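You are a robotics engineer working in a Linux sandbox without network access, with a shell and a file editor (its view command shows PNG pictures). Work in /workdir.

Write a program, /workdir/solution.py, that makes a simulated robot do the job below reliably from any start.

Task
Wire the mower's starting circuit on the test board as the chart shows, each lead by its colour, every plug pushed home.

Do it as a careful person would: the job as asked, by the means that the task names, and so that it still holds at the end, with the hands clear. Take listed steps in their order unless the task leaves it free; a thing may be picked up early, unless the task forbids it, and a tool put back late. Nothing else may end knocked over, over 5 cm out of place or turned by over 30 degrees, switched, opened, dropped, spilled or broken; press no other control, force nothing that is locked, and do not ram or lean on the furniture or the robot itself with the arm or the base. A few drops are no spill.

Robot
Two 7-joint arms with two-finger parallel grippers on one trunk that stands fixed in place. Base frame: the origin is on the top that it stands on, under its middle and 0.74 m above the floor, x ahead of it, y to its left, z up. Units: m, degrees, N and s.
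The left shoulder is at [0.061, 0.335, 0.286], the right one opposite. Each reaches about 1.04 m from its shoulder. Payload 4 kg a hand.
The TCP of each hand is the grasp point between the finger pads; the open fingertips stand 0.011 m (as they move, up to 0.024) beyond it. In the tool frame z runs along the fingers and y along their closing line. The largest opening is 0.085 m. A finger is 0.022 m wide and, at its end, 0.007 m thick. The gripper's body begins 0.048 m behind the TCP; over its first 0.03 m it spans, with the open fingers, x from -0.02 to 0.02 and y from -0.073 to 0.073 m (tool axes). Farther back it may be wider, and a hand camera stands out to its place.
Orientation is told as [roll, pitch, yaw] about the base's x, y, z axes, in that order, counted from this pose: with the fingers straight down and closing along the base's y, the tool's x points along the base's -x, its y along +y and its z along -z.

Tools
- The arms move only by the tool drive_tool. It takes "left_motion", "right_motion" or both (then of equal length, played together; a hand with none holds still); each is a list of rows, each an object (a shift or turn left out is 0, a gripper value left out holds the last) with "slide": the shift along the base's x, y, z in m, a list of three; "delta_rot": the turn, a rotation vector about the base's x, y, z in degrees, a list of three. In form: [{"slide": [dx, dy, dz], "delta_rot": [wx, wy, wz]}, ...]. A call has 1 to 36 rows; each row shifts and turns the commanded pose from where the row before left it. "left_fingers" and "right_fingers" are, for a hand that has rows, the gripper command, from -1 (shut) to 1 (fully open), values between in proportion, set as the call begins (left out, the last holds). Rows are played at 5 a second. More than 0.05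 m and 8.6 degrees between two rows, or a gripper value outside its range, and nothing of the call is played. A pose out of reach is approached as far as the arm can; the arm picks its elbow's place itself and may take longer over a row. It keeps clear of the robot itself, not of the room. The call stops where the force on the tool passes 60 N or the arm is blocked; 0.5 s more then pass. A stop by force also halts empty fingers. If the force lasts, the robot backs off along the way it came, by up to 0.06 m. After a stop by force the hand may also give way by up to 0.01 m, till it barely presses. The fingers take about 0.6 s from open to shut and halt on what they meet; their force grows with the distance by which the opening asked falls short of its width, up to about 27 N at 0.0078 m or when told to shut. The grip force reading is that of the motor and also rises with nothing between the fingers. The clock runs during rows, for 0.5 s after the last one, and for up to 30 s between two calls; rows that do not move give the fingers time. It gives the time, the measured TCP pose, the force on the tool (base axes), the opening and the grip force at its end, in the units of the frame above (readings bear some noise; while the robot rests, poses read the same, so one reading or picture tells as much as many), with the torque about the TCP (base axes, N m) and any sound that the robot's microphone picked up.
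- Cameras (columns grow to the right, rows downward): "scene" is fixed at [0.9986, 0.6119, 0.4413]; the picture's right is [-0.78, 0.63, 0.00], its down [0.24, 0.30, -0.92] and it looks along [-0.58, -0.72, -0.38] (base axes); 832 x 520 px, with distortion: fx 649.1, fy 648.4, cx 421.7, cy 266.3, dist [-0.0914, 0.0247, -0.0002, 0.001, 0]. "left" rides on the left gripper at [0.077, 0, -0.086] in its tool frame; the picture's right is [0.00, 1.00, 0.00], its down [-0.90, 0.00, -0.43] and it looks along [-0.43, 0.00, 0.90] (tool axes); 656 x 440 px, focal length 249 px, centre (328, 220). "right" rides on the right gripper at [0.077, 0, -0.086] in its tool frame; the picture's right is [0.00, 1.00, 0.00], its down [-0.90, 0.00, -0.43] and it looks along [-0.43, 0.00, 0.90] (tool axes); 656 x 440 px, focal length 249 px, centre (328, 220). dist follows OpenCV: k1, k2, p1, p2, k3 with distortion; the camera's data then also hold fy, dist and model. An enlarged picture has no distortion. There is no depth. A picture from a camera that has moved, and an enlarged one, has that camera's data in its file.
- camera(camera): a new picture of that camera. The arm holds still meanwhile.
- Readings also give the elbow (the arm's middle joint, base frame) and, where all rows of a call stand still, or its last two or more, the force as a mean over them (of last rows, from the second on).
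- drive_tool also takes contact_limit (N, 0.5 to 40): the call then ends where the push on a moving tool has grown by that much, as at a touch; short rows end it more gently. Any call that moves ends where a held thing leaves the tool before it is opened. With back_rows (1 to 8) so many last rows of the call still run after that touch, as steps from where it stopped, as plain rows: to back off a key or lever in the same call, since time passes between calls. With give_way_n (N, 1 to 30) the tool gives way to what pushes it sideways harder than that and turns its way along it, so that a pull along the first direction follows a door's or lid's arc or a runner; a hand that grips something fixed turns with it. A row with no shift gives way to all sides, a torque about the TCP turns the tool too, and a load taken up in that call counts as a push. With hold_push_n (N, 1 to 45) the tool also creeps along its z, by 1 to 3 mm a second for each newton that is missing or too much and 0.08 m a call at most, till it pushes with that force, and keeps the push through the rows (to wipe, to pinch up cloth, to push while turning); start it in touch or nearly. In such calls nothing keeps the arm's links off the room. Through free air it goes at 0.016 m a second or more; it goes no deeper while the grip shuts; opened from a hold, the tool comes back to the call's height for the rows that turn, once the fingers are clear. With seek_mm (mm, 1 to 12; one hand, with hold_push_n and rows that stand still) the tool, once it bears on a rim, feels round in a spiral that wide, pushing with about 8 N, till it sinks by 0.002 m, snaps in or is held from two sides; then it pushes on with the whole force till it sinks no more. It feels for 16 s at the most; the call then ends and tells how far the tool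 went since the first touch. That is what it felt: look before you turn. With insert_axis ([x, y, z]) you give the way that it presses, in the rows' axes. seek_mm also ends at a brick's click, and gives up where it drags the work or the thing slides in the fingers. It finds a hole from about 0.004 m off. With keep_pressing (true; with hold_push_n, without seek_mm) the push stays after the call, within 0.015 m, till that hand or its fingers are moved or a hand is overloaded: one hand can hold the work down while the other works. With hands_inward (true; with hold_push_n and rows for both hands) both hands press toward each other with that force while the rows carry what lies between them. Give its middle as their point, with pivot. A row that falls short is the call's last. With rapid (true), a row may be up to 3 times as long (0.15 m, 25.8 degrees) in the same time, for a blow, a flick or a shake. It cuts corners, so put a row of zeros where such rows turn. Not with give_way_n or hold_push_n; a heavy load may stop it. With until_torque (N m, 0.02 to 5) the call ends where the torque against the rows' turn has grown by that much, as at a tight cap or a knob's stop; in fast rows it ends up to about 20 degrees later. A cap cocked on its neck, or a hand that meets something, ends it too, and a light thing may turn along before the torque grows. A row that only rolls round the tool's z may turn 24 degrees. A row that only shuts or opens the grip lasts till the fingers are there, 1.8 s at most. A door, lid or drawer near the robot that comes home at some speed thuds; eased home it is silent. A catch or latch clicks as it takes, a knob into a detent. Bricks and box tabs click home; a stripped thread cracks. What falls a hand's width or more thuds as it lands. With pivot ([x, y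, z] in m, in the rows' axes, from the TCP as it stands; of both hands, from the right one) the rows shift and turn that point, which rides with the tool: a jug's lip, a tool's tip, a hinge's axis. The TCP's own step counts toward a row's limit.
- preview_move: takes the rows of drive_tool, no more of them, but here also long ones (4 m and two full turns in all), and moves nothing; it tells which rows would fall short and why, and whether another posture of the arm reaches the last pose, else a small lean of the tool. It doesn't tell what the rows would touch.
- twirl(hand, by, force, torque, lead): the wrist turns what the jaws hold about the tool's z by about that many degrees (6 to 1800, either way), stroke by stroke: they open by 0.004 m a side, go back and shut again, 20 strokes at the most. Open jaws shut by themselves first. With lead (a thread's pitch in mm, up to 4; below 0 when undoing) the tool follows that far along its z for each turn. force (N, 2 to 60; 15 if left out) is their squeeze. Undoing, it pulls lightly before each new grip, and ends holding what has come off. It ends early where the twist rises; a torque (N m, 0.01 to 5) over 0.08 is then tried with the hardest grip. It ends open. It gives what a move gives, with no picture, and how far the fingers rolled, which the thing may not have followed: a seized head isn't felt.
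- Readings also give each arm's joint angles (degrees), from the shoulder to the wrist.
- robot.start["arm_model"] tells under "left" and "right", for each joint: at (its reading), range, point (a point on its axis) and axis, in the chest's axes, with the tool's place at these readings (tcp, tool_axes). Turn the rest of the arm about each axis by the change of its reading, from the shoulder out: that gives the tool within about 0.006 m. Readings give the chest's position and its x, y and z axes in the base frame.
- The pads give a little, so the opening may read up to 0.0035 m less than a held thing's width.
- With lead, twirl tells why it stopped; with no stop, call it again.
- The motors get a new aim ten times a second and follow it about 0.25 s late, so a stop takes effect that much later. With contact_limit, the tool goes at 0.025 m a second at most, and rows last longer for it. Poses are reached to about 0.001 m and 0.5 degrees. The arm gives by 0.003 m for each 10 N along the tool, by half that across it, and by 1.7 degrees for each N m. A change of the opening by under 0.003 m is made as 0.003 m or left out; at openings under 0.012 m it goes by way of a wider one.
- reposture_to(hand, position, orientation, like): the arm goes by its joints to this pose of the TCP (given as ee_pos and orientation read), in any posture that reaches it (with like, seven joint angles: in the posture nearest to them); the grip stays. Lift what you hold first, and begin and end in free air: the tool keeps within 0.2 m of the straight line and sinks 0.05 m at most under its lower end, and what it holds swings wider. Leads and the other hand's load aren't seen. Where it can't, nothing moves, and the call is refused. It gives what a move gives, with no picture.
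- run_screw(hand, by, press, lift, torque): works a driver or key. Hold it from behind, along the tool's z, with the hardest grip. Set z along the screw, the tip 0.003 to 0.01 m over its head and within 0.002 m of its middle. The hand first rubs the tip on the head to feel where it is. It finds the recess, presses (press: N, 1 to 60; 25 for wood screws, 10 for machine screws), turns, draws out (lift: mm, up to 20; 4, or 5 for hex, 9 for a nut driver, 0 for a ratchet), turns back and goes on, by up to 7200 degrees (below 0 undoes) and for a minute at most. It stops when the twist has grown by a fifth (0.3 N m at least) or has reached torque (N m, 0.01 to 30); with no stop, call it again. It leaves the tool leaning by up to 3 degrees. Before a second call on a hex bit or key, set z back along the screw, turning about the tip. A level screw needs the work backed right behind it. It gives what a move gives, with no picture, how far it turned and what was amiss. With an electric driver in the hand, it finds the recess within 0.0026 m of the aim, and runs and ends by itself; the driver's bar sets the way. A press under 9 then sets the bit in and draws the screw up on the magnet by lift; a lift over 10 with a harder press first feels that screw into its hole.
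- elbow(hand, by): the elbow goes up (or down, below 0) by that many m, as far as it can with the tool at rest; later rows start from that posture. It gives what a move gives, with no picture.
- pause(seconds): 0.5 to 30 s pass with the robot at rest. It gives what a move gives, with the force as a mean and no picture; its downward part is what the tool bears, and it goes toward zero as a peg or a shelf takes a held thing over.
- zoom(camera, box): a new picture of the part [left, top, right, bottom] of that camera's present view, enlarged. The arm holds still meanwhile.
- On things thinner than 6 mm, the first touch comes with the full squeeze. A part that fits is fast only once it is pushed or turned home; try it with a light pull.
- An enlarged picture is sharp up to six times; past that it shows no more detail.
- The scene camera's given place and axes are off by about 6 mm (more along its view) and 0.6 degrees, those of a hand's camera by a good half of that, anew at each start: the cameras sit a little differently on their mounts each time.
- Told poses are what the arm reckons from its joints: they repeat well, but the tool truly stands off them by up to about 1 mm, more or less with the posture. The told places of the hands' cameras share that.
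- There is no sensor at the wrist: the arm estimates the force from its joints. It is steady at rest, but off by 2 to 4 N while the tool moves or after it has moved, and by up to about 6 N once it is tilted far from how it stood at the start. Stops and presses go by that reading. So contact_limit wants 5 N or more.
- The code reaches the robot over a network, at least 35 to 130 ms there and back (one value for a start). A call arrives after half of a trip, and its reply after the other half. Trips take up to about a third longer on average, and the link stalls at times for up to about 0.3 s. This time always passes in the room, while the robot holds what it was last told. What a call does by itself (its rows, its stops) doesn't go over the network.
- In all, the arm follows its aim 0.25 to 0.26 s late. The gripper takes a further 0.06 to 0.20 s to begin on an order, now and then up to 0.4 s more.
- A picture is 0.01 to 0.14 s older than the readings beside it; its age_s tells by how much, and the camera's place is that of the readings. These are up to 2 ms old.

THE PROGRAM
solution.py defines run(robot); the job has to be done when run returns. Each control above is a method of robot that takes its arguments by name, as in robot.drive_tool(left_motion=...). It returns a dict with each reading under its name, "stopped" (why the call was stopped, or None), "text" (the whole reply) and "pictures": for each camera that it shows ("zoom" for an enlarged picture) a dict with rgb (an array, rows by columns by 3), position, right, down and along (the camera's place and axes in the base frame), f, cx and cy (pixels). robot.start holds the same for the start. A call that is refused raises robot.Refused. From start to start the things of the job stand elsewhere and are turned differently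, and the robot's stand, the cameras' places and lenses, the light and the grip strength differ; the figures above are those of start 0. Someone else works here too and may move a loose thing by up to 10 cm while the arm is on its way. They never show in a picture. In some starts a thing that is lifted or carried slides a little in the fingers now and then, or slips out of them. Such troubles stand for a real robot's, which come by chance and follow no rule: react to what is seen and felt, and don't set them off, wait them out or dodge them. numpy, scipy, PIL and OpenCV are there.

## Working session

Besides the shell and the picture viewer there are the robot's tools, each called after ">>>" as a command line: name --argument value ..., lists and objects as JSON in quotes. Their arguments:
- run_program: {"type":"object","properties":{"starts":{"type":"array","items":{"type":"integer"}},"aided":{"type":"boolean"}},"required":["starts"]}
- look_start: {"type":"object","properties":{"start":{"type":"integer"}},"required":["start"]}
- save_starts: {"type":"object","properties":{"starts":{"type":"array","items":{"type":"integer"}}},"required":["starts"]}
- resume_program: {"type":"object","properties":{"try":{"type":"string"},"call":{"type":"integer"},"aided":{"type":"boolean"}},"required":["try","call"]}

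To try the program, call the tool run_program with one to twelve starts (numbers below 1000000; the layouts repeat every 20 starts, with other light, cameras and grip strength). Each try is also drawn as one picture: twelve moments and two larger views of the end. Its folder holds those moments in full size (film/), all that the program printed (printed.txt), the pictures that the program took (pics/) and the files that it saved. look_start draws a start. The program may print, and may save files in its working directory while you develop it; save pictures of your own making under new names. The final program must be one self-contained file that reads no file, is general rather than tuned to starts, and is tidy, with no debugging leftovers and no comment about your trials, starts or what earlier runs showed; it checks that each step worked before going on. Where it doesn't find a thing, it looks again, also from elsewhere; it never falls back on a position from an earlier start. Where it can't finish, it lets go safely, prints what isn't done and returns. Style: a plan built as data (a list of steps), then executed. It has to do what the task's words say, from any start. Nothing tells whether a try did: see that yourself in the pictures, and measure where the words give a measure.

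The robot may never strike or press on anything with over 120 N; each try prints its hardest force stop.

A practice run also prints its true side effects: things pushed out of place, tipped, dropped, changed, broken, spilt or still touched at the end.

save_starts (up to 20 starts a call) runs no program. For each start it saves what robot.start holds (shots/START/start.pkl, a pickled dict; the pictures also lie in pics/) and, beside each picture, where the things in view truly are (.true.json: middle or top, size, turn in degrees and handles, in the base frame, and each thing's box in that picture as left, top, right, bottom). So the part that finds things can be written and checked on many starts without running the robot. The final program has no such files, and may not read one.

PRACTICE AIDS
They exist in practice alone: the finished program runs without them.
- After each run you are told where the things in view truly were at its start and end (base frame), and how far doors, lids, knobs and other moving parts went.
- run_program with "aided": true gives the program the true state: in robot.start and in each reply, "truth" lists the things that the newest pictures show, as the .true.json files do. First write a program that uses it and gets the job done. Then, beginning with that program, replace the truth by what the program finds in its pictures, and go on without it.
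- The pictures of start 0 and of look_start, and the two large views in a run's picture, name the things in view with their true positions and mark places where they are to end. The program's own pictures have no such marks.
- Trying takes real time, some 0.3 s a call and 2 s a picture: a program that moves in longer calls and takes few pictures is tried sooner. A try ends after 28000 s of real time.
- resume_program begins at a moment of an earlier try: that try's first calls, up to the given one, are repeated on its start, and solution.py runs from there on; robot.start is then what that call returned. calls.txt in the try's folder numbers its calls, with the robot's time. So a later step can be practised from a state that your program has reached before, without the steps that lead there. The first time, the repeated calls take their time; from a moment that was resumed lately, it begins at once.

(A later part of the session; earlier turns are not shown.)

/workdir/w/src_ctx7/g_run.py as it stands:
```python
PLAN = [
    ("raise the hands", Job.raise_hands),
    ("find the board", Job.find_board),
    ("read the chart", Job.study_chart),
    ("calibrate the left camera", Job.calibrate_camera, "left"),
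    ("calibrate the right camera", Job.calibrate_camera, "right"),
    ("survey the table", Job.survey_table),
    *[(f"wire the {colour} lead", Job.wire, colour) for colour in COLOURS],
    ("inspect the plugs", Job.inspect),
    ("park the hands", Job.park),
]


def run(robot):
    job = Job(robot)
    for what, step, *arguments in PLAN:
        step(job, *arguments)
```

```bash
cd /workdir; ls; wc -l src/*.py; cat build.py
```

```text
build.py
exp.py
pics
resume.txt
runs
shots
solution.py
src
start0
w
   176 src/a_model.py
   320 src/b_vision.py
   284 src/b_vision2.py
   173 src/c_arm.py
   249 src/d_rig.py
   268 src/e_plan.py
   310 src/e_touch.py
   386 src/f_job.py
    40 src/g_run.py
   221 src/z_dev.py
  2427 total
import glob,sys
files=sorted(glob.glob('/workdir/src/[a-y]*.py'))
if len(sys.argv)>1 and sys.argv[1]=='dev': files.append('/workdir/src/z_dev.py')
open('/workdir/solution.py','w').write(''.join(open(f).read() for f in files))
compile(open('/workdir/solution.py').read(),'s','exec')
```

```bash
cd /workdir; cat src/a_model.py src/e_touch.py
```

```text
"""Wire the mower's starting circuit as its chart shows.

The leads lie flat and the sockets face up. A plug is therefore taken with the hand leaning over its
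cord, stood upright by tipping the hand the other way, lined up by the hand's camera and pushed in
till it snaps. Where the arm can't lean like that, the plug is first laid down in a better place.
Lengths are in metres, angles in radians, unless a name says otherwise.
"""
import copy
from collections import Counter, namedtuple
from contextlib import contextmanager

import cv2
import numpy as np
from scipy.ndimage import distance_transform_edt, map_coordinates
from scipy.optimize import least_squares
from scipy.spatial.transform import Rotation

DEG = np.pi / 180
UP = np.array([0.0, 0.0, 1.0])
HANDS = ("left", "right")

# ---------------------------------------------------------------------------------------------
# The things. Board frame: origin under the plate's middle, x to its front, y toward the solenoid.
# ---------------------------------------------------------------------------------------------

BOARD_BOXES = [  # least corner, greatest corner, material
    ((-0.105, -0.210, 0.000), (0.105, 0.210, 0.012), "wood"),
    ((-0.080, -0.193, 0.012), (-0.009, -0.079, 0.098), "dark"),
    ((-0.077, 0.030, 0.012), (-0.025, 0.168, 0.072), "brass"),
    ((0.031, -0.193, 0.012), (0.085, -0.067, 0.052), "grey"),
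    ((0.031, -0.016, 0.012), (0.085, 0.072, 0.052), "dark"),
    ((0.028, 0.072, 0.012), (0.088, 0.174, 0.074), "dark"),
    ((0.040, 0.174, 0.024), (0.076, 0.196, 0.061), "dark"),
]
SOCKETS = {
    "battery -": (-0.0521, -0.1698, 0.098), "battery +": (-0.0521, -0.1018, 0.098),
    "solenoid COIL": (-0.0567, 0.053, 0.072), "solenoid IN": (-0.0567, 0.099, 0.072),
    "solenoid OUT": (-0.0567, 0.145, 0.072),
    "switch LIGHTS": (0.0528, -0.1309, 0.052), "switch START": (0.0528, -0.0889, 0.052),
    "motor -": (0.053, 0.0059, 0.052), "motor +": (0.053, 0.0519, 0.052),
}
RING_RADIUS, BUSHING_RADIUS = 0.0073, 0.003  # round each socket's hole
LABEL_OFFSET = (0.023, 0.0, 0.00025)  # from a socket to the middle of its white label
LABEL_HALF = (0.0071, 0.0181)

# The chart is a leaning panel; places on it are (across from its middle, up from its foot).
CHART_HALF_WIDTH, CHART_HEIGHT, CHART_DEPTH, CHART_SLOPE = 0.21, 0.30, 0.193, 62 * DEG
CHART_TERMINALS = {
    "battery -": (-0.1595, 0.174), "battery +": (-0.0885, 0.174),
    "solenoid COIL": (0.072, 0.180), "solenoid IN": (0.120, 0.180), "solenoid OUT": (0.168, 0.180),
    "switch LIGHTS": (-0.120, 0.087), "switch START": (-0.076, 0.087),
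    "motor -": (0.0235, 0.087), "motor +": (0.072, 0.087),
}
CHART_FRAMES = [(-0.184, 0.157, -0.0645, 0.240), (0.047, 0.163, 0.193, 0.246),
                (-0.186, 0.019, -0.055, 0.104), (0.001, 0.019, 0.095, 0.104)]
CHART_TEXTS = [(-0.185, 0.278, 0.185, 0.292), (-0.177, 0.219, -0.072, 0.234), (0.057, 0.224, 0.183, 0.241),
               (0.054, 0.196, 0.186, 0.208), (-0.180, 0.025, -0.062, 0.039), (0.006, 0.029, 0.088, 0.036),
               (-0.139, 0.060, -0.058, 0.068), (-0.172, 0.200, -0.146, 0.205), (0.011, 0.068, 0.037, 0.073)]

COLOURS = ("yellow", "red", "blue", "black")  # in this order the fewest leads get in the hand's way
PLUG_RADIUS, PLUG_FACE, PLUG_TIP = 0.006, 0.015, 0.029  # its face and its pin's tip, from its middle
OPEN, WIDE = 0.022, 0.085  # the fingers' opening for taking a plug, and their widest
LEAD_SPARE = 0.19  # a lead is this much longer than the way between its sockets


class Trouble(Exception):
    """A step didn't work out; the message says how."""


class Stuck(Trouble):
    """A plug can't be found, or can't be handled where it is."""


class Snagged(Trouble):
    """Something has stopped an arm."""


class Askew(Trouble):
    """Seen from close by, a plug doesn't lie as the move to it supposes."""

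    def __init__(self, plug):
        super().__init__("its plug lies askew")
        self.plug = plug


# ---------------------------------------------------------------------------------------------
# Geometry
# ---------------------------------------------------------------------------------------------

def unit(v):
    return v / (np.linalg.norm(v, axis=-1, keepdims=True) + 1e-12)


def wrap(angle):
    return (angle + np.pi) % (2 * np.pi) - np.pi


def heading(angle):
    return np.stack([np.cos(angle), np.sin(angle), np.zeros_like(angle)], -1)


def bearing(v):
    return np.arctan2(v[..., 1], v[..., 0])


def spin(axis, angle):
    """Rotation matrices about the coordinate axis 0, 1 or 2."""
    angle = np.asarray(angle, float)
    i, j = (axis + 1) % 3, (axis + 2) % 3
    m = np.zeros(angle.shape + (3, 3))
    m[..., axis, axis] = 1
    m[..., i, i] = m[..., j, j] = np.cos(angle)
    m[..., j, i] = np.sin(angle)
    m[..., i, j] = -np.sin(angle)
    return m


def turned(rotation, v):
    return (rotation @ np.asarray(v, float)[..., None])[..., 0]


def transposed(rotation):
    return np.swapaxes(rotation, -1, -2)


def grid(*axes):
    """Every combination of the values, a row each."""
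    return np.stack(np.meshgrid(*axes, indexing="ij"), -1).reshape(-1, len(axes))


def span(half, step):
    n = int(round(half / step))
    return np.arange(-n, n + 1) * step


def placed(pose, points):
    """Points of a thing that stands at pose (x, y, yaw), in the base frame; poses may be many."""
    pose = np.asarray(pose, float)
    shift = np.concatenate([pose[..., :2], np.zeros_like(pose[..., :1])], -1)
    moved = np.asarray(points, float) @ transposed(spin(2, pose[..., 2]))
    return moved + (shift[..., None, :] if pose.ndim > 1 else shift)


def relative(pose, points):
    return (points - [pose[0], pose[1], 0]) @ spin(2, pose[2])


def box_distance(points, low, high):
    outside = np.maximum(np.subtract(low, points), np.subtract(points, high))
    return np.linalg.norm(np.maximum(outside, 0), axis=-1) + np.minimum(outside.max(-1), 0)


def segment_distance(points, a, b):
    t = np.clip((points - a) @ (b - a) / ((b - a) @ (b - a) + 1e-12), 0, 1)
    return np.linalg.norm(points - a - t[..., None] * (b - a), axis=-1)


def hidden_by_board(board, eye, points):
    """Which of the points the board's parts hide from the eye."""
    eye, points = relative(board, eye), relative(board, points)
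    way = points - eye
    way = np.where(np.abs(way) < 1e-9, 1e-9, way)
    hidden = np.zeros(points.shape[:-1], bool)
    for low, high, _ in BOARD_BOXES:
        a, b = (low - eye) / way, (high - eye) / way
        enter, leave = np.minimum(a, b).max(-1), np.maximum(a, b).min(-1)
        hidden |= (enter < leave) & (enter < 0.995) & (leave > 0)
    return hidden


def on_chart(across, up):
    """Places on the chart's panel in the chart's frame (origin at the middle of its foot, x to its front)."""
    across, up = np.broadcast_arrays(across, up)
    return np.stack([-up * np.cos(CHART_SLOPE), across, up * np.sin(CHART_SLOPE)], -1)


# ---------------------------------------------------------------------------------------------
# Handling a plug
# ---------------------------------------------------------------------------------------------

# Where the pin is tried, from where the hole is thought to be: away from the hand, and aside.
PECKS = 0.001 * np.array([(0, 0), (0, 0), (1.6, 0), (-1.6, 0), (0, 1.5), (0, -1.5), (3.2, 0), (-3.2, 0),
                          (1.8, 1.7), (-1.8, -1.7), (1.8, -1.7), (-1.8, 1.7), (4.8, 0), (-4.8, 0)])
# The pin's round that pushes a cord off a socket: away from the hand, and aside.
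SWEEP = np.array([(0, 0), (14, 0), (7, 10), (-10, 10), (-22, 0), (-10, -10), (7, -10), (14, 0)]) * 0.001
CLEAR = 0.95  # the least score of a held plug that is believed however it sits
SHOULDER = PLUG_FACE + 0.013  # how high a plug's shoulder stands over its socket when it is home


class Grasp:
    """One hand's work on one plug, along a planned move."""

    def __init__(self, rig, move, colour):
        self.rig, self.room, self.move, self.hand, self.colour = rig, rig.room, move, move.hand, colour
        self.held = None  # the plug in the tool's frame
        self.trail = []  # the joint angles by which it has been carried
        self.near = False  # whether the fingers may be round a plug
        self.weak = False  # whether the arm has given out in pushing

    def plug(self):
        position, rotation = self.rig.pose(self.hand)
        return Plug(self.held.score, position + rotation @ self.held.middle, rotation @ self.held.axis)

    def picture(self, plug, margin):
        return self.rig.picture(self.hand, plug_ends(plug), margin)

    def is_clear(self, pose):
        return np.isfinite(self.room.hand_cost(self.hand, *pose, hand_balls(OPEN)))

    # ---- taking it ----

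    def reach(self):
        """Brings the open fingers round the plug, and gives the plug."""
        rig, states = self.rig, self.move.states
        rig.go(self.hand, self.move.joints[0])
        plug = Plug(0, states[GRIPPED, :3], plug_frames(states[GRIPPED])[:, 0])
        if stands_up(states[GRIPPED]):
            self.near = True
            rig.drive(self.hand, [tool_poses(state) for state in states[1:GRIPPED]])
            if rig.drive(self.hand, [tool_poses(states[GRIPPED])], step=0.003, contact_limit=12)["stopped"]:
                raise Trouble("something is in the way to its plug")
            return plug
        plug, self.near = self.look_closely(plug), True
        return plug if self.descend(self.state_at(plug)) < 0.0025 else self.plough(plug)

    def look_closely(self, expected):
        """Measures the lying plug from two places close by."""
        views = [self.picture(expected, 0.025)]
        self.rig.drive(self.hand, [tool_poses(self.move.states[1])])
        views.append(self.picture(expected, 0.025))
        spotted = [plug for view in views for plug in spot_near(view, self.colour, self.room.board, expected.middle, 0.012, 1)
                   if plug.axis @ expected.axis > 0.85 and plug.score > 0.56]
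        plugs = [fit_plug(views, self.colour, plug, spin(2, bearing(plug.axis)), (0.004, 0.0015, 0.003, 0.1, 0.12))
                 for plug in spotted + [expected]]
        plug = max(plugs, key=lambda plug: plug.score - 8 * np.linalg.norm(plug.middle - expected.middle))
        note("close", [round(float(p.score), 2) for p in spotted], round(plug.score, 2), 1000 * (plug.middle - expected.middle))
        if plug.score < (0.22 if spotted else 0.5):
            raise Stuck("its plug isn't where it was seen")
        dev_compare(self, "lying", plug)
        if abs(state_of(plug)[4] - self.move.states[GRIPPED, 4]) > 7 * DEG:
            raise Askew(plug)
        return plug

    def state_at(self, plug):
        """The planned grip, fitted to the plug as it was measured."""
        planned, state = self.move.states[GRIPPED], state_of(plug)
        yaw = state[3] + np.clip(wrap(planned[3] - state[3]), -14 * DEG, 14 * DEG)
        return np.r_[state[:2], max(state[2], PLUG_RADIUS), yaw, state[4], planned[5:]]

    def descend(self, state):
        """Lowers the hand into this state, and tells how high above it the fingers were stopped."""
        self.rig.drive(self.hand, [tool_poses(raised(state, height)) for height in (0.025, 0.016)])
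        self.rig.drive(self.hand, [tool_poses(state)], step=0.0015, contact_limit=7)
        gap = (self.rig.pose(self.hand)[0] - tool_poses(state)[0])[2]
        note("   gap mm", 1000 * gap)
        return gap

    def plough(self, plug):
        """Where something lies close beside the plug: sets the fingers down further along and pushes it aside."""
        rig, hand, state = self.rig, self.hand, self.state_at(plug)
        for along in (0.028, 0.05, -0.04):
            landing = moved(state, along * heading(state[3]))
            if self.is_clear(tool_poses(landing)):
                rig.shift(hand, 0.015 * UP)
                if self.descend(landing) < 0.0025:
                    rig.drive(hand, [tool_poses(raised(state, 0.001))], step=0.002, contact_limit=10)
                    plug = fit_plug([self.picture(plug, 0.015)], self.colour, plug, plug_frames(state), (0.005, 0.002, 0.001, 0.1, 0.03))
                    dev_compare(self, "ploughed", plug)
                    rig.drive(hand, [tool_poses(self.state_at(plug))], step=0.002, contact_limit=7)
                    return plug
        rig.shift(hand, 0.015 * UP)
        if self.descend(state) > 0.005:
            raise Stuck("there is no room for the fingers beside its plug")
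        return plug

    def take(self):
        """Goes to the plug, grips it and lifts it."""
        self.lift(self.reach())
        self.trail = [self.rig.joints(self.hand)]

    def lift(self, plug):
        """Shuts the fingers on this plug and raises it, out of its socket if it stands in one."""
        rig, hand, pops = self.rig, self.hand, self.rig.sounds["pop"]
        rig.set_fingers(hand, 0.0)
        if rig.opening(hand) > 0.0135:  # a cord lies alongside: grip above it
            rig.set_fingers(hand, OPEN)
            rig.shift(hand, 0.0035 * UP)
            rig.set_fingers(hand, 0.0)
        if abs(rig.opening(hand) - 0.0118) > 0.0017:
            raise Stuck(f"the fingers shut to {rig.opening(hand):.4f} m, which isn't a plug alone")
        position, rotation = rig.pose(hand)
        in_plane = np.array([1, 0, 1])
        self.held = Plug(plug.score, (plug.middle - position) @ rotation * in_plane, unit(plug.axis @ rotation * in_plane))
        rig.shift(hand, UP * 0.04, step=0.005)
        if stands_up(state_of(plug)):
            rig.sounds["pop"] = pops
        self.measure()

    def check_hold(self):
        if self.rig.opening(self.hand) < 0.009:
            self.held = None
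            raise Trouble("its plug slipped out of the fingers")

    def measure(self):
        """Makes sure of the plug in the fingers and measures how it sits there. Gives the picture."""
        self.check_hold()
        (position, rotation), expected = self.rig.pose(self.hand), self.plug()
        view = self.picture(expected, 0.01)
        dev_compare(self, "prior", expected)
        plug = fit_held(view, self.colour, expected, rotation[:, 1])
        dev_compare(self, "held", plug)
        dev_average(self, view, expected, plug)
        if plug.score > (0.87 if plug.axis @ expected.axis > np.cos(4 * DEG) else CLEAR):
            self.held = Plug(plug.score, (plug.middle - position) @ rotation, plug.axis @ rotation)
        return view

    # ---- carrying it ----

    def carry(self):
        """Carries the plug along the move, short of its last state."""
        for joints in self.move.joints[GRIPPED + 2:-1]:
            self.rig.hop(self.hand, joints)
            self.trail.append(joints)
            self.check_hold()

    def pose_for(self, middle, axis):
        """The tool's pose, turned least from its present one, that puts the held plug there."""
        rotation = self.rig.pose(self.hand)[1]
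        rotation = Rotation.align_vectors(axis, rotation @ self.held.axis)[0].as_matrix() @ rotation
        return middle - rotation @ self.held.middle, rotation

    def lower(self, state):
        """Lowers the plug, from just above, into this state or till it touches."""
        position, rotation = tool_poses(state)
        self.rig.drive(self.hand, [(position + 0.015 * UP, rotation)])
        self.rig.drive(self.hand, [(position + 0.001 * UP, rotation)], step=0.0015, contact_limit=7)
        self.held = None

    def put_back(self):
        """Takes the plug back the way it came; where that fails, sets it down where it is."""
        try:
            self.rig.shift(self.hand, 0.02 * UP)
            for joints in self.trail[::-1]:
                self.rig.hop(self.hand, joints)
            self.lower(self.move.states[GRIPPED])
        except Trouble:
            self.rig.shift(self.hand, -UP * (self.plug().middle[2] - PLUG_RADIUS), step=0.005, contact_limit=7)

    def let_go(self, upset):
        """Puts back what the hand still holds, opens the fingers and draws them back. After an upset, or if the lead
        seems to have caught on them, it shakes them free."""
        rig, hand, pops = self.rig, self.hand, self.rig.sounds["pop"]
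        if self.held is not None:
            self.put_back()
        if self.near:
            self.held, self.near = None, False
            rig.set_fingers(hand, OPEN)
            position, rotation = rig.pose(hand)
            poses = [(position - back * rotation[:, 2] + 0.01 * UP, rotation) for back in (0.03, 0.05, 0.07)]
            poses = poses[:1] + [pose for pose in poses[1:] if self.is_clear(pose)]
            stopped = rig.drive(hand, poses + [(poses[-1][0] + 0.05 * UP, rotation)], step=0.005, contact_limit=7)["stopped"]
            if upset or stopped or rig.sounds["pop"] > pops:
                note("SHAKE", upset, stopped)
                rig.shake_off(hand)

    # ---- plugging it in ----

    def depth(self, hole):
        return (hole - plug_ends(self.plug())[1])[2]

    def level_axes(self):
        """The level directions away from the hand and aside."""
        rotation = self.rig.pose(self.hand)[1]
        return np.array([unit(rotation[:, 2] * [1, 1, 0]), rotation[:, 1]])

    def sight_hole(self, socket):
        """Holds the plug upright over the socket, measures it and gives where the camera shows the hole."""
        hole = self.room.socket(socket)
        self.rig.drive(self.hand, [self.pose_for(hole + UP * (PLUG_TIP + HOVER), -UP)])
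        self.measure()
        seen, score = find_socket(self.rig.picture(self.hand, hole, 0.015), hole)
        note("socket", round(score, 2), 1000 * (seen - hole))
        return seen if score > 0.3 else hole

    def sweep(self, hole):
        """Pushes aside, with the pin, a cord that may lie on the socket."""
        rig, hand = self.rig, self.hand
        position, rotation = self.pose_for(hole + UP * (PLUG_TIP + 0.0015), -UP)
        places = position + SWEEP @ self.level_axes()
        rig.drive(hand, [(places[0], rotation)], step=0.002, contact_limit=6)
        rig.drive(hand, [(place, rotation) for place in places if self.is_clear((place, rotation))], step=0.004, contact_limit=8)
        rig.shift(hand, HOVER * UP)

    def is_in(self, hole):
        """Whether the pin is in the hole: the arm tells so, and the plug hasn't merely given way in the fingers."""
        if self.depth(hole) < 0.0055:
            return False
        held, bare = self.held, find_socket(self.measure(), hole)[1] > 0.66
        note("   in?", not bare, 1000 * self.depth(hole), np.degrees(np.arccos(-self.plug().axis[2])))
        if bare or self.depth(hole) < 0.003 or -self.plug().axis[2] < np.cos(9 * DEG):
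            return False
        self.held = held
        return True

    def press(self, force, travel):
        """Presses down with this force, giving way to side loads, till a plug snaps home or the hand has sunk by
        travel or sinks no more; then eases off. Tells whether it snapped."""
        rig, hand = self.rig, self.hand
        start, rest, snaps = rig.pose(hand)[0], rig.force(hand), rig.sounds["snap"]
        aim, sunk = start.copy(), []
        for _ in range(8):
            load, position = rig.force(hand) - rest, rig.pose(hand)[0]
            sunk.append(start[2] - position[2])
            note("      load", load, 1000 * (position - start), rig.opening(hand))
            stalled = len(sunk) > 3 and sunk[-1] - sunk[-3] < 0.0004 and load[2] > 0.8 * force
            if rig.sounds["snap"] > snaps or sunk[-1] > travel or stalled:
                break
            give = np.clip((position[2] - aim[2] + 0.003) / (max(load[2], 0) + 3), 0.0003, 0.001)
            step = np.r_[0.0003 * np.clip(load[:2], -8, 8), -np.clip(give * (force - load[2]), 0, min(0.009, travel + 0.004))]
            aim += step
            if rig.nudge(hand, step):
                aim, self.weak = rig.pose(hand)[0], True
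                break
        rig.nudge(hand, rig.pose(hand)[0] - aim)
        note("   pressed", force, "snap" if rig.sounds["snap"] > snaps else "-", rig.force(hand) - rest)
        return rig.sounds["snap"] > snaps

    def enter(self, socket, sweep):
        """Lines the plug up over the socket and feels for the hole till the pin is in. Gives where the hole is."""
        rig, hand, hole = self.rig, self.hand, self.sight_hole(socket)
        for count, offset in enumerate(PECKS @ self.level_axes()):
            if count == (0 if sweep else 6):
                self.sweep(hole)
                hole = self.sight_hole(socket)
            rig.settle(hand, self.pose_for(hole + offset + UP * (PLUG_TIP + 0.003), -UP))
            rig.shift(hand, -UP * 0.012, step=0.0008, contact_limit=7)
            note("peck", 1000 * offset, "depth", 1000 * self.depth(hole))
            if 0 < self.depth(hole) < 0.006:
                self.press(10, 0.007 - self.depth(hole))
            if self.is_in(hole):
                return np.r_[(self.plug().middle + hole)[:2] / 2, self.room.socket(socket)[2]]
            self.check_hold()
            rig.shift(hand, UP * (0.005 + max(self.depth(hole), 0)), step=0.004)
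            self.measure()
            if count >= 4 and self.held.score < CLEAR:  # the plug may have turned in the fingers unseen
                break
        raise Trouble(f"the hole of {socket} wasn't found")

    def push_in(self, hole):
        """Pushes the held plug on, if there is room for the hand, and leaves it to its socket. Tells whether it snapped."""
        (position, rotation), left = self.rig.pose(self.hand), PLUG_TIP - PLUG_FACE - self.depth(hole)
        self.held = None
        room = self.room.hand_cost(self.hand, position - left * UP, rotation, hand_balls(2 * PLUG_RADIUS))
        return bool(np.isfinite(room)) and self.press(22, left + 0.002)

    def pinch(self, place):
        """Shuts the fingers with their lowest corners just past this place, and gives the width between them."""
        rig, hand, rotation = self.rig, self.hand, self.rig.pose(self.hand)[1]
        corner = FINGERTIP - [PAD_HALF * np.sign(rotation[2, 0]), 0, 0]
        rig.set_fingers(hand, OPEN)
        rig.settle(hand, (place + 0.0025 * self.level_axes()[0] - rotation @ corner, rotation))
        rig.set_fingers(hand, 0.0)
        note("   pinch", rig.opening(hand))
        return rig.opening(hand)

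    def gauge(self, hole):
        """Feels, just over where its shoulder should be, how a plug stands in the hole: "home", "proud" or "gone"."""
        width = self.pinch(hole + UP * (SHOULDER + 0.002))
        return "gone" if width < 0.003 else "home" if width < 0.0095 else "proud"

    def push_home(self, hole):
        """Pushes the plug that stands in the hole by its neck, and tells how it then stands. It isn't home without a snap."""
        for force in (32, 42):
            if self.pinch(hole + UP * (SHOULDER + 0.006)) < 0.003:
                return "gone"
            if self.press(force, 0.009):
                return self.gauge(hole)
            if self.weak:
                break
        return "proud"

    def pull_out(self, hole, pose):
        """Grips the plug in the hole again, with the tool in this pose, and lifts it out."""
        self.rig.set_fingers(self.hand, OPEN)
        self.rig.drive(self.hand, [pose], step=0.002, contact_limit=8)
        self.lift(Plug(0, hole + UP * (PLUG_FACE + 0.004), -UP))
```

```bash
cd /workdir; cat src/f_job.py src/g_run.py
```

```text
# ---------------------------------------------------------------------------------------------
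# The job
# ---------------------------------------------------------------------------------------------

AREAS = [  # where plugs are sought, as corners in the board's frame: left, right, middle, far left, far right
    ((-0.2, 0.17), (0.25, 0.52)), ((-0.2, -0.52), (0.25, -0.17)), ((-0.2, -0.2), (0.25, 0.2)),
    ((-0.2, 0.5), (0.25, 0.74)), ((-0.2, -0.74), (0.25, -0.5))]
SURE = 0.62  # the least score of a plug in an enlarged picture


def distinct(plugs, least):
    """Of the plugs with at least this score, the best one at each place, the surest first."""
    kept = []
    for plug in sorted(plugs, key=lambda plug: -plug.score):
        if plug.score > least and all(np.linalg.norm(plug.middle - better.middle) > 0.01 for better in kept):
            kept.append(plug)
    return kept


class Job:
    """The steps of the job and what they have found out."""

    def __init__(self, robot):
        self.rig = Rig(robot)
        self.room = self.rig.room
        self.stations = []  # what the hands' cameras saw of the labels
        self.wiring = {}  # colour: its two sockets
        self.table = None
        self.sightings = {colour: [] for colour in COLOURS}  # where each lead's loose plugs were last seen
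        self.failures = dict.fromkeys(COLOURS, 0)
        self.layouts = Counter()  # how often each lead has been laid out anew
        self.outcomes = dict.fromkeys(SOCKETS, "gone")  # how each socket's plug stands: "home", "proud", "unsure" or "gone"
        self.blocked = set()  # the sockets where something has kept a plug from going home
        self.inspected = False  # whether nothing has been handled since the plugs were last looked at

    def raise_hands(self):
        for hand in HANDS:
            self.rig.shift(hand, UP * max(0.0, 0.34 - self.rig.pose(hand)[0][2]), step=0.03, opening=OPEN)

    def find_board(self):
        """Guesses from the scene camera where the board is and makes sure of it from above."""
        rig = self.rig
        for attempt in range(2):
            scene = View(rig.call("camera", camera="scene")["pictures"]["scene"])
            for _, guess in guess_board(scene):
                place = placed(guess, grid([-0.13, 0.13], [-0.25, 0.25], [0.05]))
                try:
                    hand = rig.look_at(place, 0.42)
                except Trouble:
                    continue
                board, score = match_board(rig.picture(hand, place, 0.08), guess)
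                note("board", guess, board, score)
                if score > 0.5:
                    self.room.board = board
                    return
            for hand in HANDS:
                rig.park(hand)
        raise Trouble("the board wasn't found")

    def study_chart(self):
        """Finds the chart behind the board and reads which sockets each lead joins."""
        rig, room, seen, rotations = self.rig, self.room, {}, []
        near = np.r_[placed(room.board, [-0.2, 0, 0])[:2], room.board[2]]
        for attempt in range(7):
            places = grid([-0.3, 0, 0.3], [0, 0.15, 0.3])
            if seen:
                unread = [place for name, place in CHART_TERMINALS.items() if name not in seen]
                places = np.r_[places * [0.6, 1], np.resize(unread or places, (27, 2)) + np.tile(span(0.02, 0.02), 9)[:, None]]
            facing = spin(2, near[2]) @ spin(1, 45 * DEG) @ UP
            hand = rig.look_at(placed(near, on_chart(*places.T)), 0.5, toward=facing, unlike=rotations[-2:] if attempt > 1 else [])
            rotations.append(rig.pose(hand)[1])
            chart, score = find_chart(rig.picture(hand), near, (0.12, 0.25), 20 * DEG, 0.005)
            note("chart", near, chart, score)
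            if score < 0.35 and not seen:
                continue
            near = chart if score > 0.35 else near
            view = rig.picture(hand, placed(near, on_chart(*grid([-0.21, 0.21], [0, 0.3]).T)), 0.02)
            near = find_chart(view, near, (0.018, 0.03), 4 * DEG, 0.002)[0]
            seen.update(read_chart(view, near))
            room.chart = near if seen else None
            wiring = {colour: [name for name in seen if seen[name] == colour] for colour in COLOURS}
            note(room.chart, len(seen))
            if all(len(sockets) == 2 for sockets in wiring.values()):
                self.wiring = wiring
                return
        raise Trouble("the chart couldn't be read")

    def calibrate_camera(self, hand):
        """Measures the sockets' labels from several sides, which gives the board's pose and the camera's mount."""
        rig, room, rotations = self.rig, self.room, []
        halves = [[name for name in SOCKETS if SOCKETS[name][1] * side > 0] for side in (1, -1)]
        own = placed(room.board, [SOCKETS[name] for name in halves[HANDS.index(hand)]])
        for side in np.radians([0, 90, 180, 270, 45, 225, 315]):
            rig.look_at(own, 0.23, [hand], unit(heading(side) + 1.7 * UP), rotations[-2:])
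            rotations.append(rig.pose(hand)[1])
            pictures = []
            for names in halves:
                labels = placed(room.board, label_edges(names)[0])
                if rig.lens_shows(hand, labels).mean() > 0.6:
                    view = rig.picture(hand, labels, 0.02)
                    board, score = match_near(view, room.board, names)
                    note("labels", hand, score, board - room.board)
                    if score > 0.5:
                        pictures.append((view, measure_labels(view, board)))
            if pictures:
                self.stations.append((hand, pictures))
            if sum(name == hand for name, _ in self.stations) >= 4:
                board, mounts, _ = calibrate(room.board, rig.mounts, self.stations)
                self.stations = [(name, [(view, measure_labels(view, board, 0.001)) for view, _ in pictures])
                                 for name, pictures in self.stations]
                room.board, rig.mounts, miss = calibrate(board, mounts, self.stations)
                note("calibrated", room.board, rig.mounts, miss)
                if miss < 0.5:
                    return
        raise Trouble(f"the {hand} camera couldn't be calibrated")

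    # ---- finding a lead ----

    def search(self, low, high, colours, toward=UP):
        """Looks at the table between two corners in the board's frame and gives the plugs there, by colour."""
        rig, room, spotted = self.rig, self.room, {colour: [] for colour in colours}
        place = placed(room.board, grid(*np.linspace(low, high, 4).T, [0.0]))
        hand = rig.look_at(place[room.tall_things(place, "left") > 0], 0.38, toward=toward)
        view = rig.picture(hand)
        steep = np.linalg.norm((self.table.points - view.eye)[..., :2], axis=-1) < 1.3 * view.eye[2]
        self.table.update(view, room.in_sight(view, hand, self.table.points) & steep)
        counts = np.ceil(np.subtract(high, low) / 0.25)
        size = np.subtract(high, low) / counts
        for corner in low + size * grid(*map(np.arange, counts)):
            points = raster(room.board, corner - 0.04, corner + size + 0.04, 0.001)
            view = rig.picture(hand, points[::20, ::20].reshape(-1, 3), 0.015)
            allowed = np.zeros(points.shape[:2], bool)
            inner = points[35:-35, 35:-35]
            allowed[35:-35, 35:-35] = room.in_sight(view, hand, inner) & (inner[..., 2] < 0.02)
            for colour in colours:
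                spotted[colour] += spot_plugs(view, colour, points, allowed, 4)
        return {colour: distinct([self.confirm(hand, colour, plug) for plug in distinct(plugs, 0.52)[:4]], SURE)
                for colour, plugs in spotted.items()}

    def confirm(self, hand, colour, plug):
        """The plug that was spotted, as an enlarged picture shows it."""
        view = self.rig.picture(hand, plug.middle, 0.05)
        spotted = spot_near(view, colour, self.room.board, plug.middle, 0.008, 1)[0]
        fitted = fit_plug([view], colour, spotted, spin(2, bearing(spotted.axis)), (0.002, 0.001, 0.0005, 0.08, 0.04))
        dev_found(self, colour, plug, spotted, fitted)
        return fitted._replace(score=spotted.score if fitted.score > 0.2 else 0.0)

    def survey_table(self):
        """Maps the table on both sides of the board and notes where the leads lie."""
        self.table = Table(self.room.board)
        for low, high in AREAS[:2]:
            for colour, plugs in self.search(low, high, COLOURS).items():
                self.sightings[colour] = distinct(self.sightings[colour] + plugs, SURE)[:2]

    def locate(self, colour):
        """The lead's loose plugs, as far as they are found: sought where they were last seen and then all round."""
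        anchors, areas, plugs = [self.room.socket(name) for name in self.seated(colour)], list(AREAS), []
        attempt = self.failures[colour]
        centres = anchors + [plug.middle for plug in self.sightings[colour]]
        if centres:
            centre = relative(self.room.board, np.array(centres))[:, :2].mean(0)
            areas = [area for area in areas if box_distance(centre, *area) < (0.25 if anchors else 1)]
            areas.sort(key=lambda area: box_distance(centre, *area))
        if self.sightings[colour]:
            seen = relative(self.room.board, np.array(centres[len(anchors):]))[:, :2].mean(0)
            areas.insert(0, (seen - 0.12, seen + 0.12))
        for low, high in areas:
            toward = unit(UP + 0.5 * min(attempt, 1) * heading(self.room.board[2] + 2.2 * (attempt - 1)))
            try:
                plugs = distinct(plugs + self.search(low, high, [colour], toward)[colour], SURE)
            except Trouble:
                continue
            ends = anchors or [plug.middle for plug in plugs[:1]]
            plugs = [plug for plug in plugs if np.linalg.norm(plug.middle - ends[0]) < self.length(colour)]
            plugs = plugs[:2 - len(anchors)]
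            if len(plugs + anchors) == 2:
                break
        if not plugs:
            raise Stuck("no loose plug of it was found")
        self.sightings[colour] = plugs
        return plugs

    # ---- wiring ----

    def seated(self, colour):
        return [name for name in self.wiring[colour] if name in self.room.plugged]

    def length(self, colour):
        return np.linalg.norm(np.subtract(*[SOCKETS[name] for name in self.wiring[colour]])) + LEAD_SPARE

    def planner(self, colour, partner):
        return Planner(self.rig, self.table, colour, self.length(colour), partner, min(0.6 * self.failures[colour], 2.5))

    def partner_of(self, colour, socket):
        """The state of the lead's plug in its other socket, if it is there."""
        return next((upright(self.room.socket(name)) for name in self.seated(colour) if name != socket), None)

    @contextmanager
    def grasp(self, move, colour):
        """A hand's work on a plug, which ends with the plug set down and the hand clear, come what may."""
        if move.hand is None:
            raise Stuck("no way was found to handle its plug")
        note("move", move.hand, round(move.cost, 1), dev_state(move.states[GRIPPED]), dev_state(move.states[-1]))
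        grasp, upset, self.inspected = Grasp(self.rig, move, colour), True, False
        try:
            yield grasp
            upset = False
        finally:
            grasp.let_go(upset)

    def record(self, socket, outcome):
        self.outcomes[socket] = outcome
        (self.room.plugged.discard if outcome == "gone" else self.room.plugged.add)(socket)

    def is_done(self, colour):
        return all(self.outcomes[name] == "home" for name in self.wiring[colour])

    def wire(self, colour):
        """Puts both plugs of this lead home in their sockets. Where a plug stays out of reach, it lays the lead out anew."""
        stuck, measured = 0, []
        for _ in range(12):
            dev_checkpoint(self)
            try:
                if self.rig.sounds["pop"]:
                    self.inspect()
                if self.is_done(colour):
                    return
                known, measured = measured, []
                doubted = [name for name in self.wiring[colour] if self.outcomes[name] in ("proud", "unsure")]
                if doubted:
                    self.mend(colour, doubted[0])
                elif stuck >= 3:
                    self.lay_out(colour, known)
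                    stuck = 0
                else:
                    stuck = 0 if self.advance(colour, known or self.locate(colour)) else stuck + 1
            except Askew as trouble:
                note("TROUBLE", trouble)
                measured = distinct([trouble.plug._replace(score=2)] + self.sightings[colour], 0)[:2 - len(self.seated(colour))]
            except Trouble as trouble:
                note("TROUBLE", trouble)
                self.failures[colour] += 1
                stuck = stuck + 1.5 * isinstance(trouble, Stuck) if stuck < 3 else 1.5
                dev_failure(self)
        if not self.is_done(colour):
            raise Trouble("it took too many attempts")

    def tasks(self, colour, plugs):
        """What could be done next: a plug's state, its socket, its planner and the cost of what that leaves to do."""
        free = [name for name in self.wiring[colour] if name not in self.room.plugged]
        if len(free) == 1:
            return [(state_of(plugs[0]), free[0], self.planner(colour, self.partner_of(colour, free[0])), 0.0)]
        tasks = []
        for plug, mate in zip(plugs, plugs[::-1]):
            for socket, last in (free, free[::-1]):
                later = self.planner(colour, upright(self.room.socket(socket)))
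                rest = later.trailing(state_of(mate))
                dragged = np.linalg.norm(rest[:3] - mate.middle)
                gap = box_distance(relative(self.room.board, rest[:3]), *BOARD_BOXES[0][:2])
                cost = min(later.ease(rest, last), 5) + 15 * dragged + 12 * crowding(max(gap - 0.02, 0), 0.05)
                planner = self.planner(colour, None if mate is plug else state_of(mate))
                tasks.append((state_of(plug), socket, planner, cost + planner.chance(1)[0]))
        return sorted(tasks, key=lambda task: task[3])

    def advance(self, colour, plugs):
        """Puts one more plug of the lead into its socket, or lays it where that can be done. Tells which."""
        least, move, socket = np.inf, NO_MOVE, None
        tasks = self.tasks(colour, plugs)
        for direct, toll, floor in ((True, 0.0, 1.0), (False, 1.0, 4.5)):
            for state, name, planner, later in tasks:
                if later + floor < least:
                    option = planner.to_socket(state, name) if direct else planner.to_spot(state, name)
                    note("   option", name, direct, round(later, 1), round(option.cost, 1), option.hand)
                    if option.cost + later + toll < least:
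                        least, move, socket = option.cost + later + toll, option, name if direct else None
        if least > 12 + 6 * self.layouts[colour] and not self.seated(colour):
            self.lay_out(colour, plugs)
            return False
        with self.grasp(move, colour) as grasp:
            grasp.take()
            grasp.carry()
            if socket is None:
                self.lay_down(grasp)
            else:
                self.seat(grasp, socket)
        dev_seated(self, grasp, socket)
        return socket is not None

    def lay_down(self, grasp):
        end = grasp.move.states[-1]
        grasp.lower(end)
        self.sightings[grasp.colour] = [Plug(1, end[:3] - back * heading(end[3]), heading(end[3])) for back in (0, 0.1)]

    def seat(self, grasp, socket):
        """Plugs the held plug in. Where it won't go home, it is pulled out and the socket is swept of cords;
        where the arm is too weak, it is left for another push."""
        for _ in range(2):
            hole = grasp.enter(socket, socket in self.blocked)
            pose, self.outcomes[socket] = grasp.pose_for(hole + UP * (PLUG_FACE + 0.004), -UP), "proud"
            outcome = "home" if grasp.push_in(hole) else grasp.push_home(hole)
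            dev_scan(grasp, hole)
            if outcome == "gone":
                raise Trouble(f"its plug isn't felt in {socket}")
            if outcome == "home" or grasp.weak:
                return self.record(socket, outcome)
            self.blocked.add(socket)
            grasp.pull_out(hole, pose)
            self.record(socket, "gone")
        raise Trouble(f"its plug doesn't go home in {socket}")

    def mend(self, colour, socket):
        """Feels a plug that may not be home and pushes it again. If that doesn't do, it draws the plug out."""
        self.room.plugged.discard(socket)
        outcome, hole = self.outcomes[socket], self.room.socket(socket)
        try:
            with self.grasp(self.planner(colour, self.partner_of(colour, socket)).to_standing(socket), colour) as grasp:
                grasp.reach()
                if outcome == "unsure":
                    outcome = grasp.gauge(hole)
                if outcome == "proud":
                    outcome = grasp.push_home(hole)
        finally:
            self.record(socket, outcome)
        if outcome == "proud":
            self.blocked.add(socket)
            self.draw_out(colour, socket)

    def draw_out(self, colour, socket):
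        """Pulls the plug out of this socket and lays it on the table, with the whole lead if that is loose."""
        state, planner = upright(self.room.socket(socket)), self.planner(colour, self.partner_of(colour, socket))
        self.room.plugged.discard(socket)
        outcome = self.outcomes[socket].replace("home", "unsure")
        try:
            move = planner.to_spot(state, socket) if planner.anchored else planner.lay_out(state, self.wiring[colour])
            with self.grasp(move, colour) as grasp:
                grasp.take()
                outcome = "gone"
                grasp.carry()
                self.lay_down(grasp)
        finally:
            self.record(socket, outcome)

    def lay_out(self, colour, known):
        """Lifts the whole lead by a plug that can be reached and lays it out on bare table."""
        self.layouts[colour] += 1
        for socket in self.seated(colour):
            return self.draw_out(colour, socket)
        plugs, planner = known or self.locate(colour), self.planner(colour, None)
        with self.grasp(best_move(planner.lay_out(state_of(plug), self.wiring[colour]) for plug in plugs), colour) as grasp:
            grasp.take()
            grasp.carry()
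            self.lay_down(grasp)

    def inspect(self):
        """Looks at the plugs in the board from up to three sides, and doubts those that no picture shows in place.
        After a pop that this doesn't account for, it doubts them all."""
        rig, room = self.rig, self.room
        if self.inspected and not rig.sounds["pop"]:
            return
        unseen, popped = {name: colour for colour in COLOURS for name in self.seated(colour)}, rig.sounds.pop("pop", 0)
        for side in np.radians([0, 40, -40]):
            homes = {name: Plug(0, room.socket(name) + UP * PLUG_FACE, -UP) for name in unseen}
            if homes:
                toward = unit(heading(room.board[2] + side) + 0.7 * UP)
                hand = rig.look_at(np.array([home.middle for home in homes.values()]), 0.33, toward=toward)
            for name, home in homes.items():
                view = rig.picture(hand, plug_ends(home), 0.02)
                plug = fit_plug([view], unseen[name], home, np.eye(3)[:, [2, 0, 1]], (0.003, 0.0007, 0.0007, 0.02, 0.02))
                dev_inspect(self, view, name, unseen[name], home, plug)
                if plug.score > max(0.38, find_socket(view, room.socket(name))[1] + 0.15):
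                    del unseen[name]
        for name in room.plugged if popped and not unseen else unseen:
            self.outcomes[name] = self.outcomes[name].replace("home", "unsure")
        self.inspected = True

    def park(self):
        for hand in HANDS:
            self.rig.park(hand)

    def report(self):
        """Prints what isn't done."""
        undone = [colour for colour in COLOURS if not (self.wiring and self.is_done(colour))]
        for colour in undone:
            print(f"Not done: the {colour} lead isn't known to be home in both its sockets.")
        if not undone:
            print("All four leads are wired as the chart shows.")


# ---------------------------------------------------------------------------------------------
# The plan
# ---------------------------------------------------------------------------------------------

Step = namedtuple("Step", "what action arguments vital", defaults=((), False))
PREPARATION = [
    Step("raise the hands", Job.raise_hands),
    Step("find the board", Job.find_board, vital=True),
    Step("read the chart", Job.study_chart, vital=True),
    *[Step(f"calibrate the {hand} camera", Job.calibrate_camera, (hand,), True) for hand in HANDS],
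    Step("survey the table", Job.survey_table, vital=True),
]
ROUND = [  # a step that finds its work done does nothing
    *[Step(f"wire the {colour} lead", Job.wire, (colour,)) for colour in COLOURS],
    Step("inspect the plugs", Job.inspect),
]
PLAN = PREPARATION + 3 * ROUND
ENDING = [Step("park the hands", Job.park, vital=True), Step("report", Job.report)]


def perform(job, step):
    """Does the step, a vital one in up to three goes. Tells whether the plan can go on."""
    for _ in range(3 if step.vital else 1):
        try:
            step.action(job, *step.arguments)
            return True
        except Exception as error:
            print(f"Couldn't {step.what}: {error}")
    return not step.vital


def run(robot):
    job = Job(robot)
    for step in PLAN:
        if not perform(job, step):
            break
    for step in ENDING:
        perform(job, step)
```

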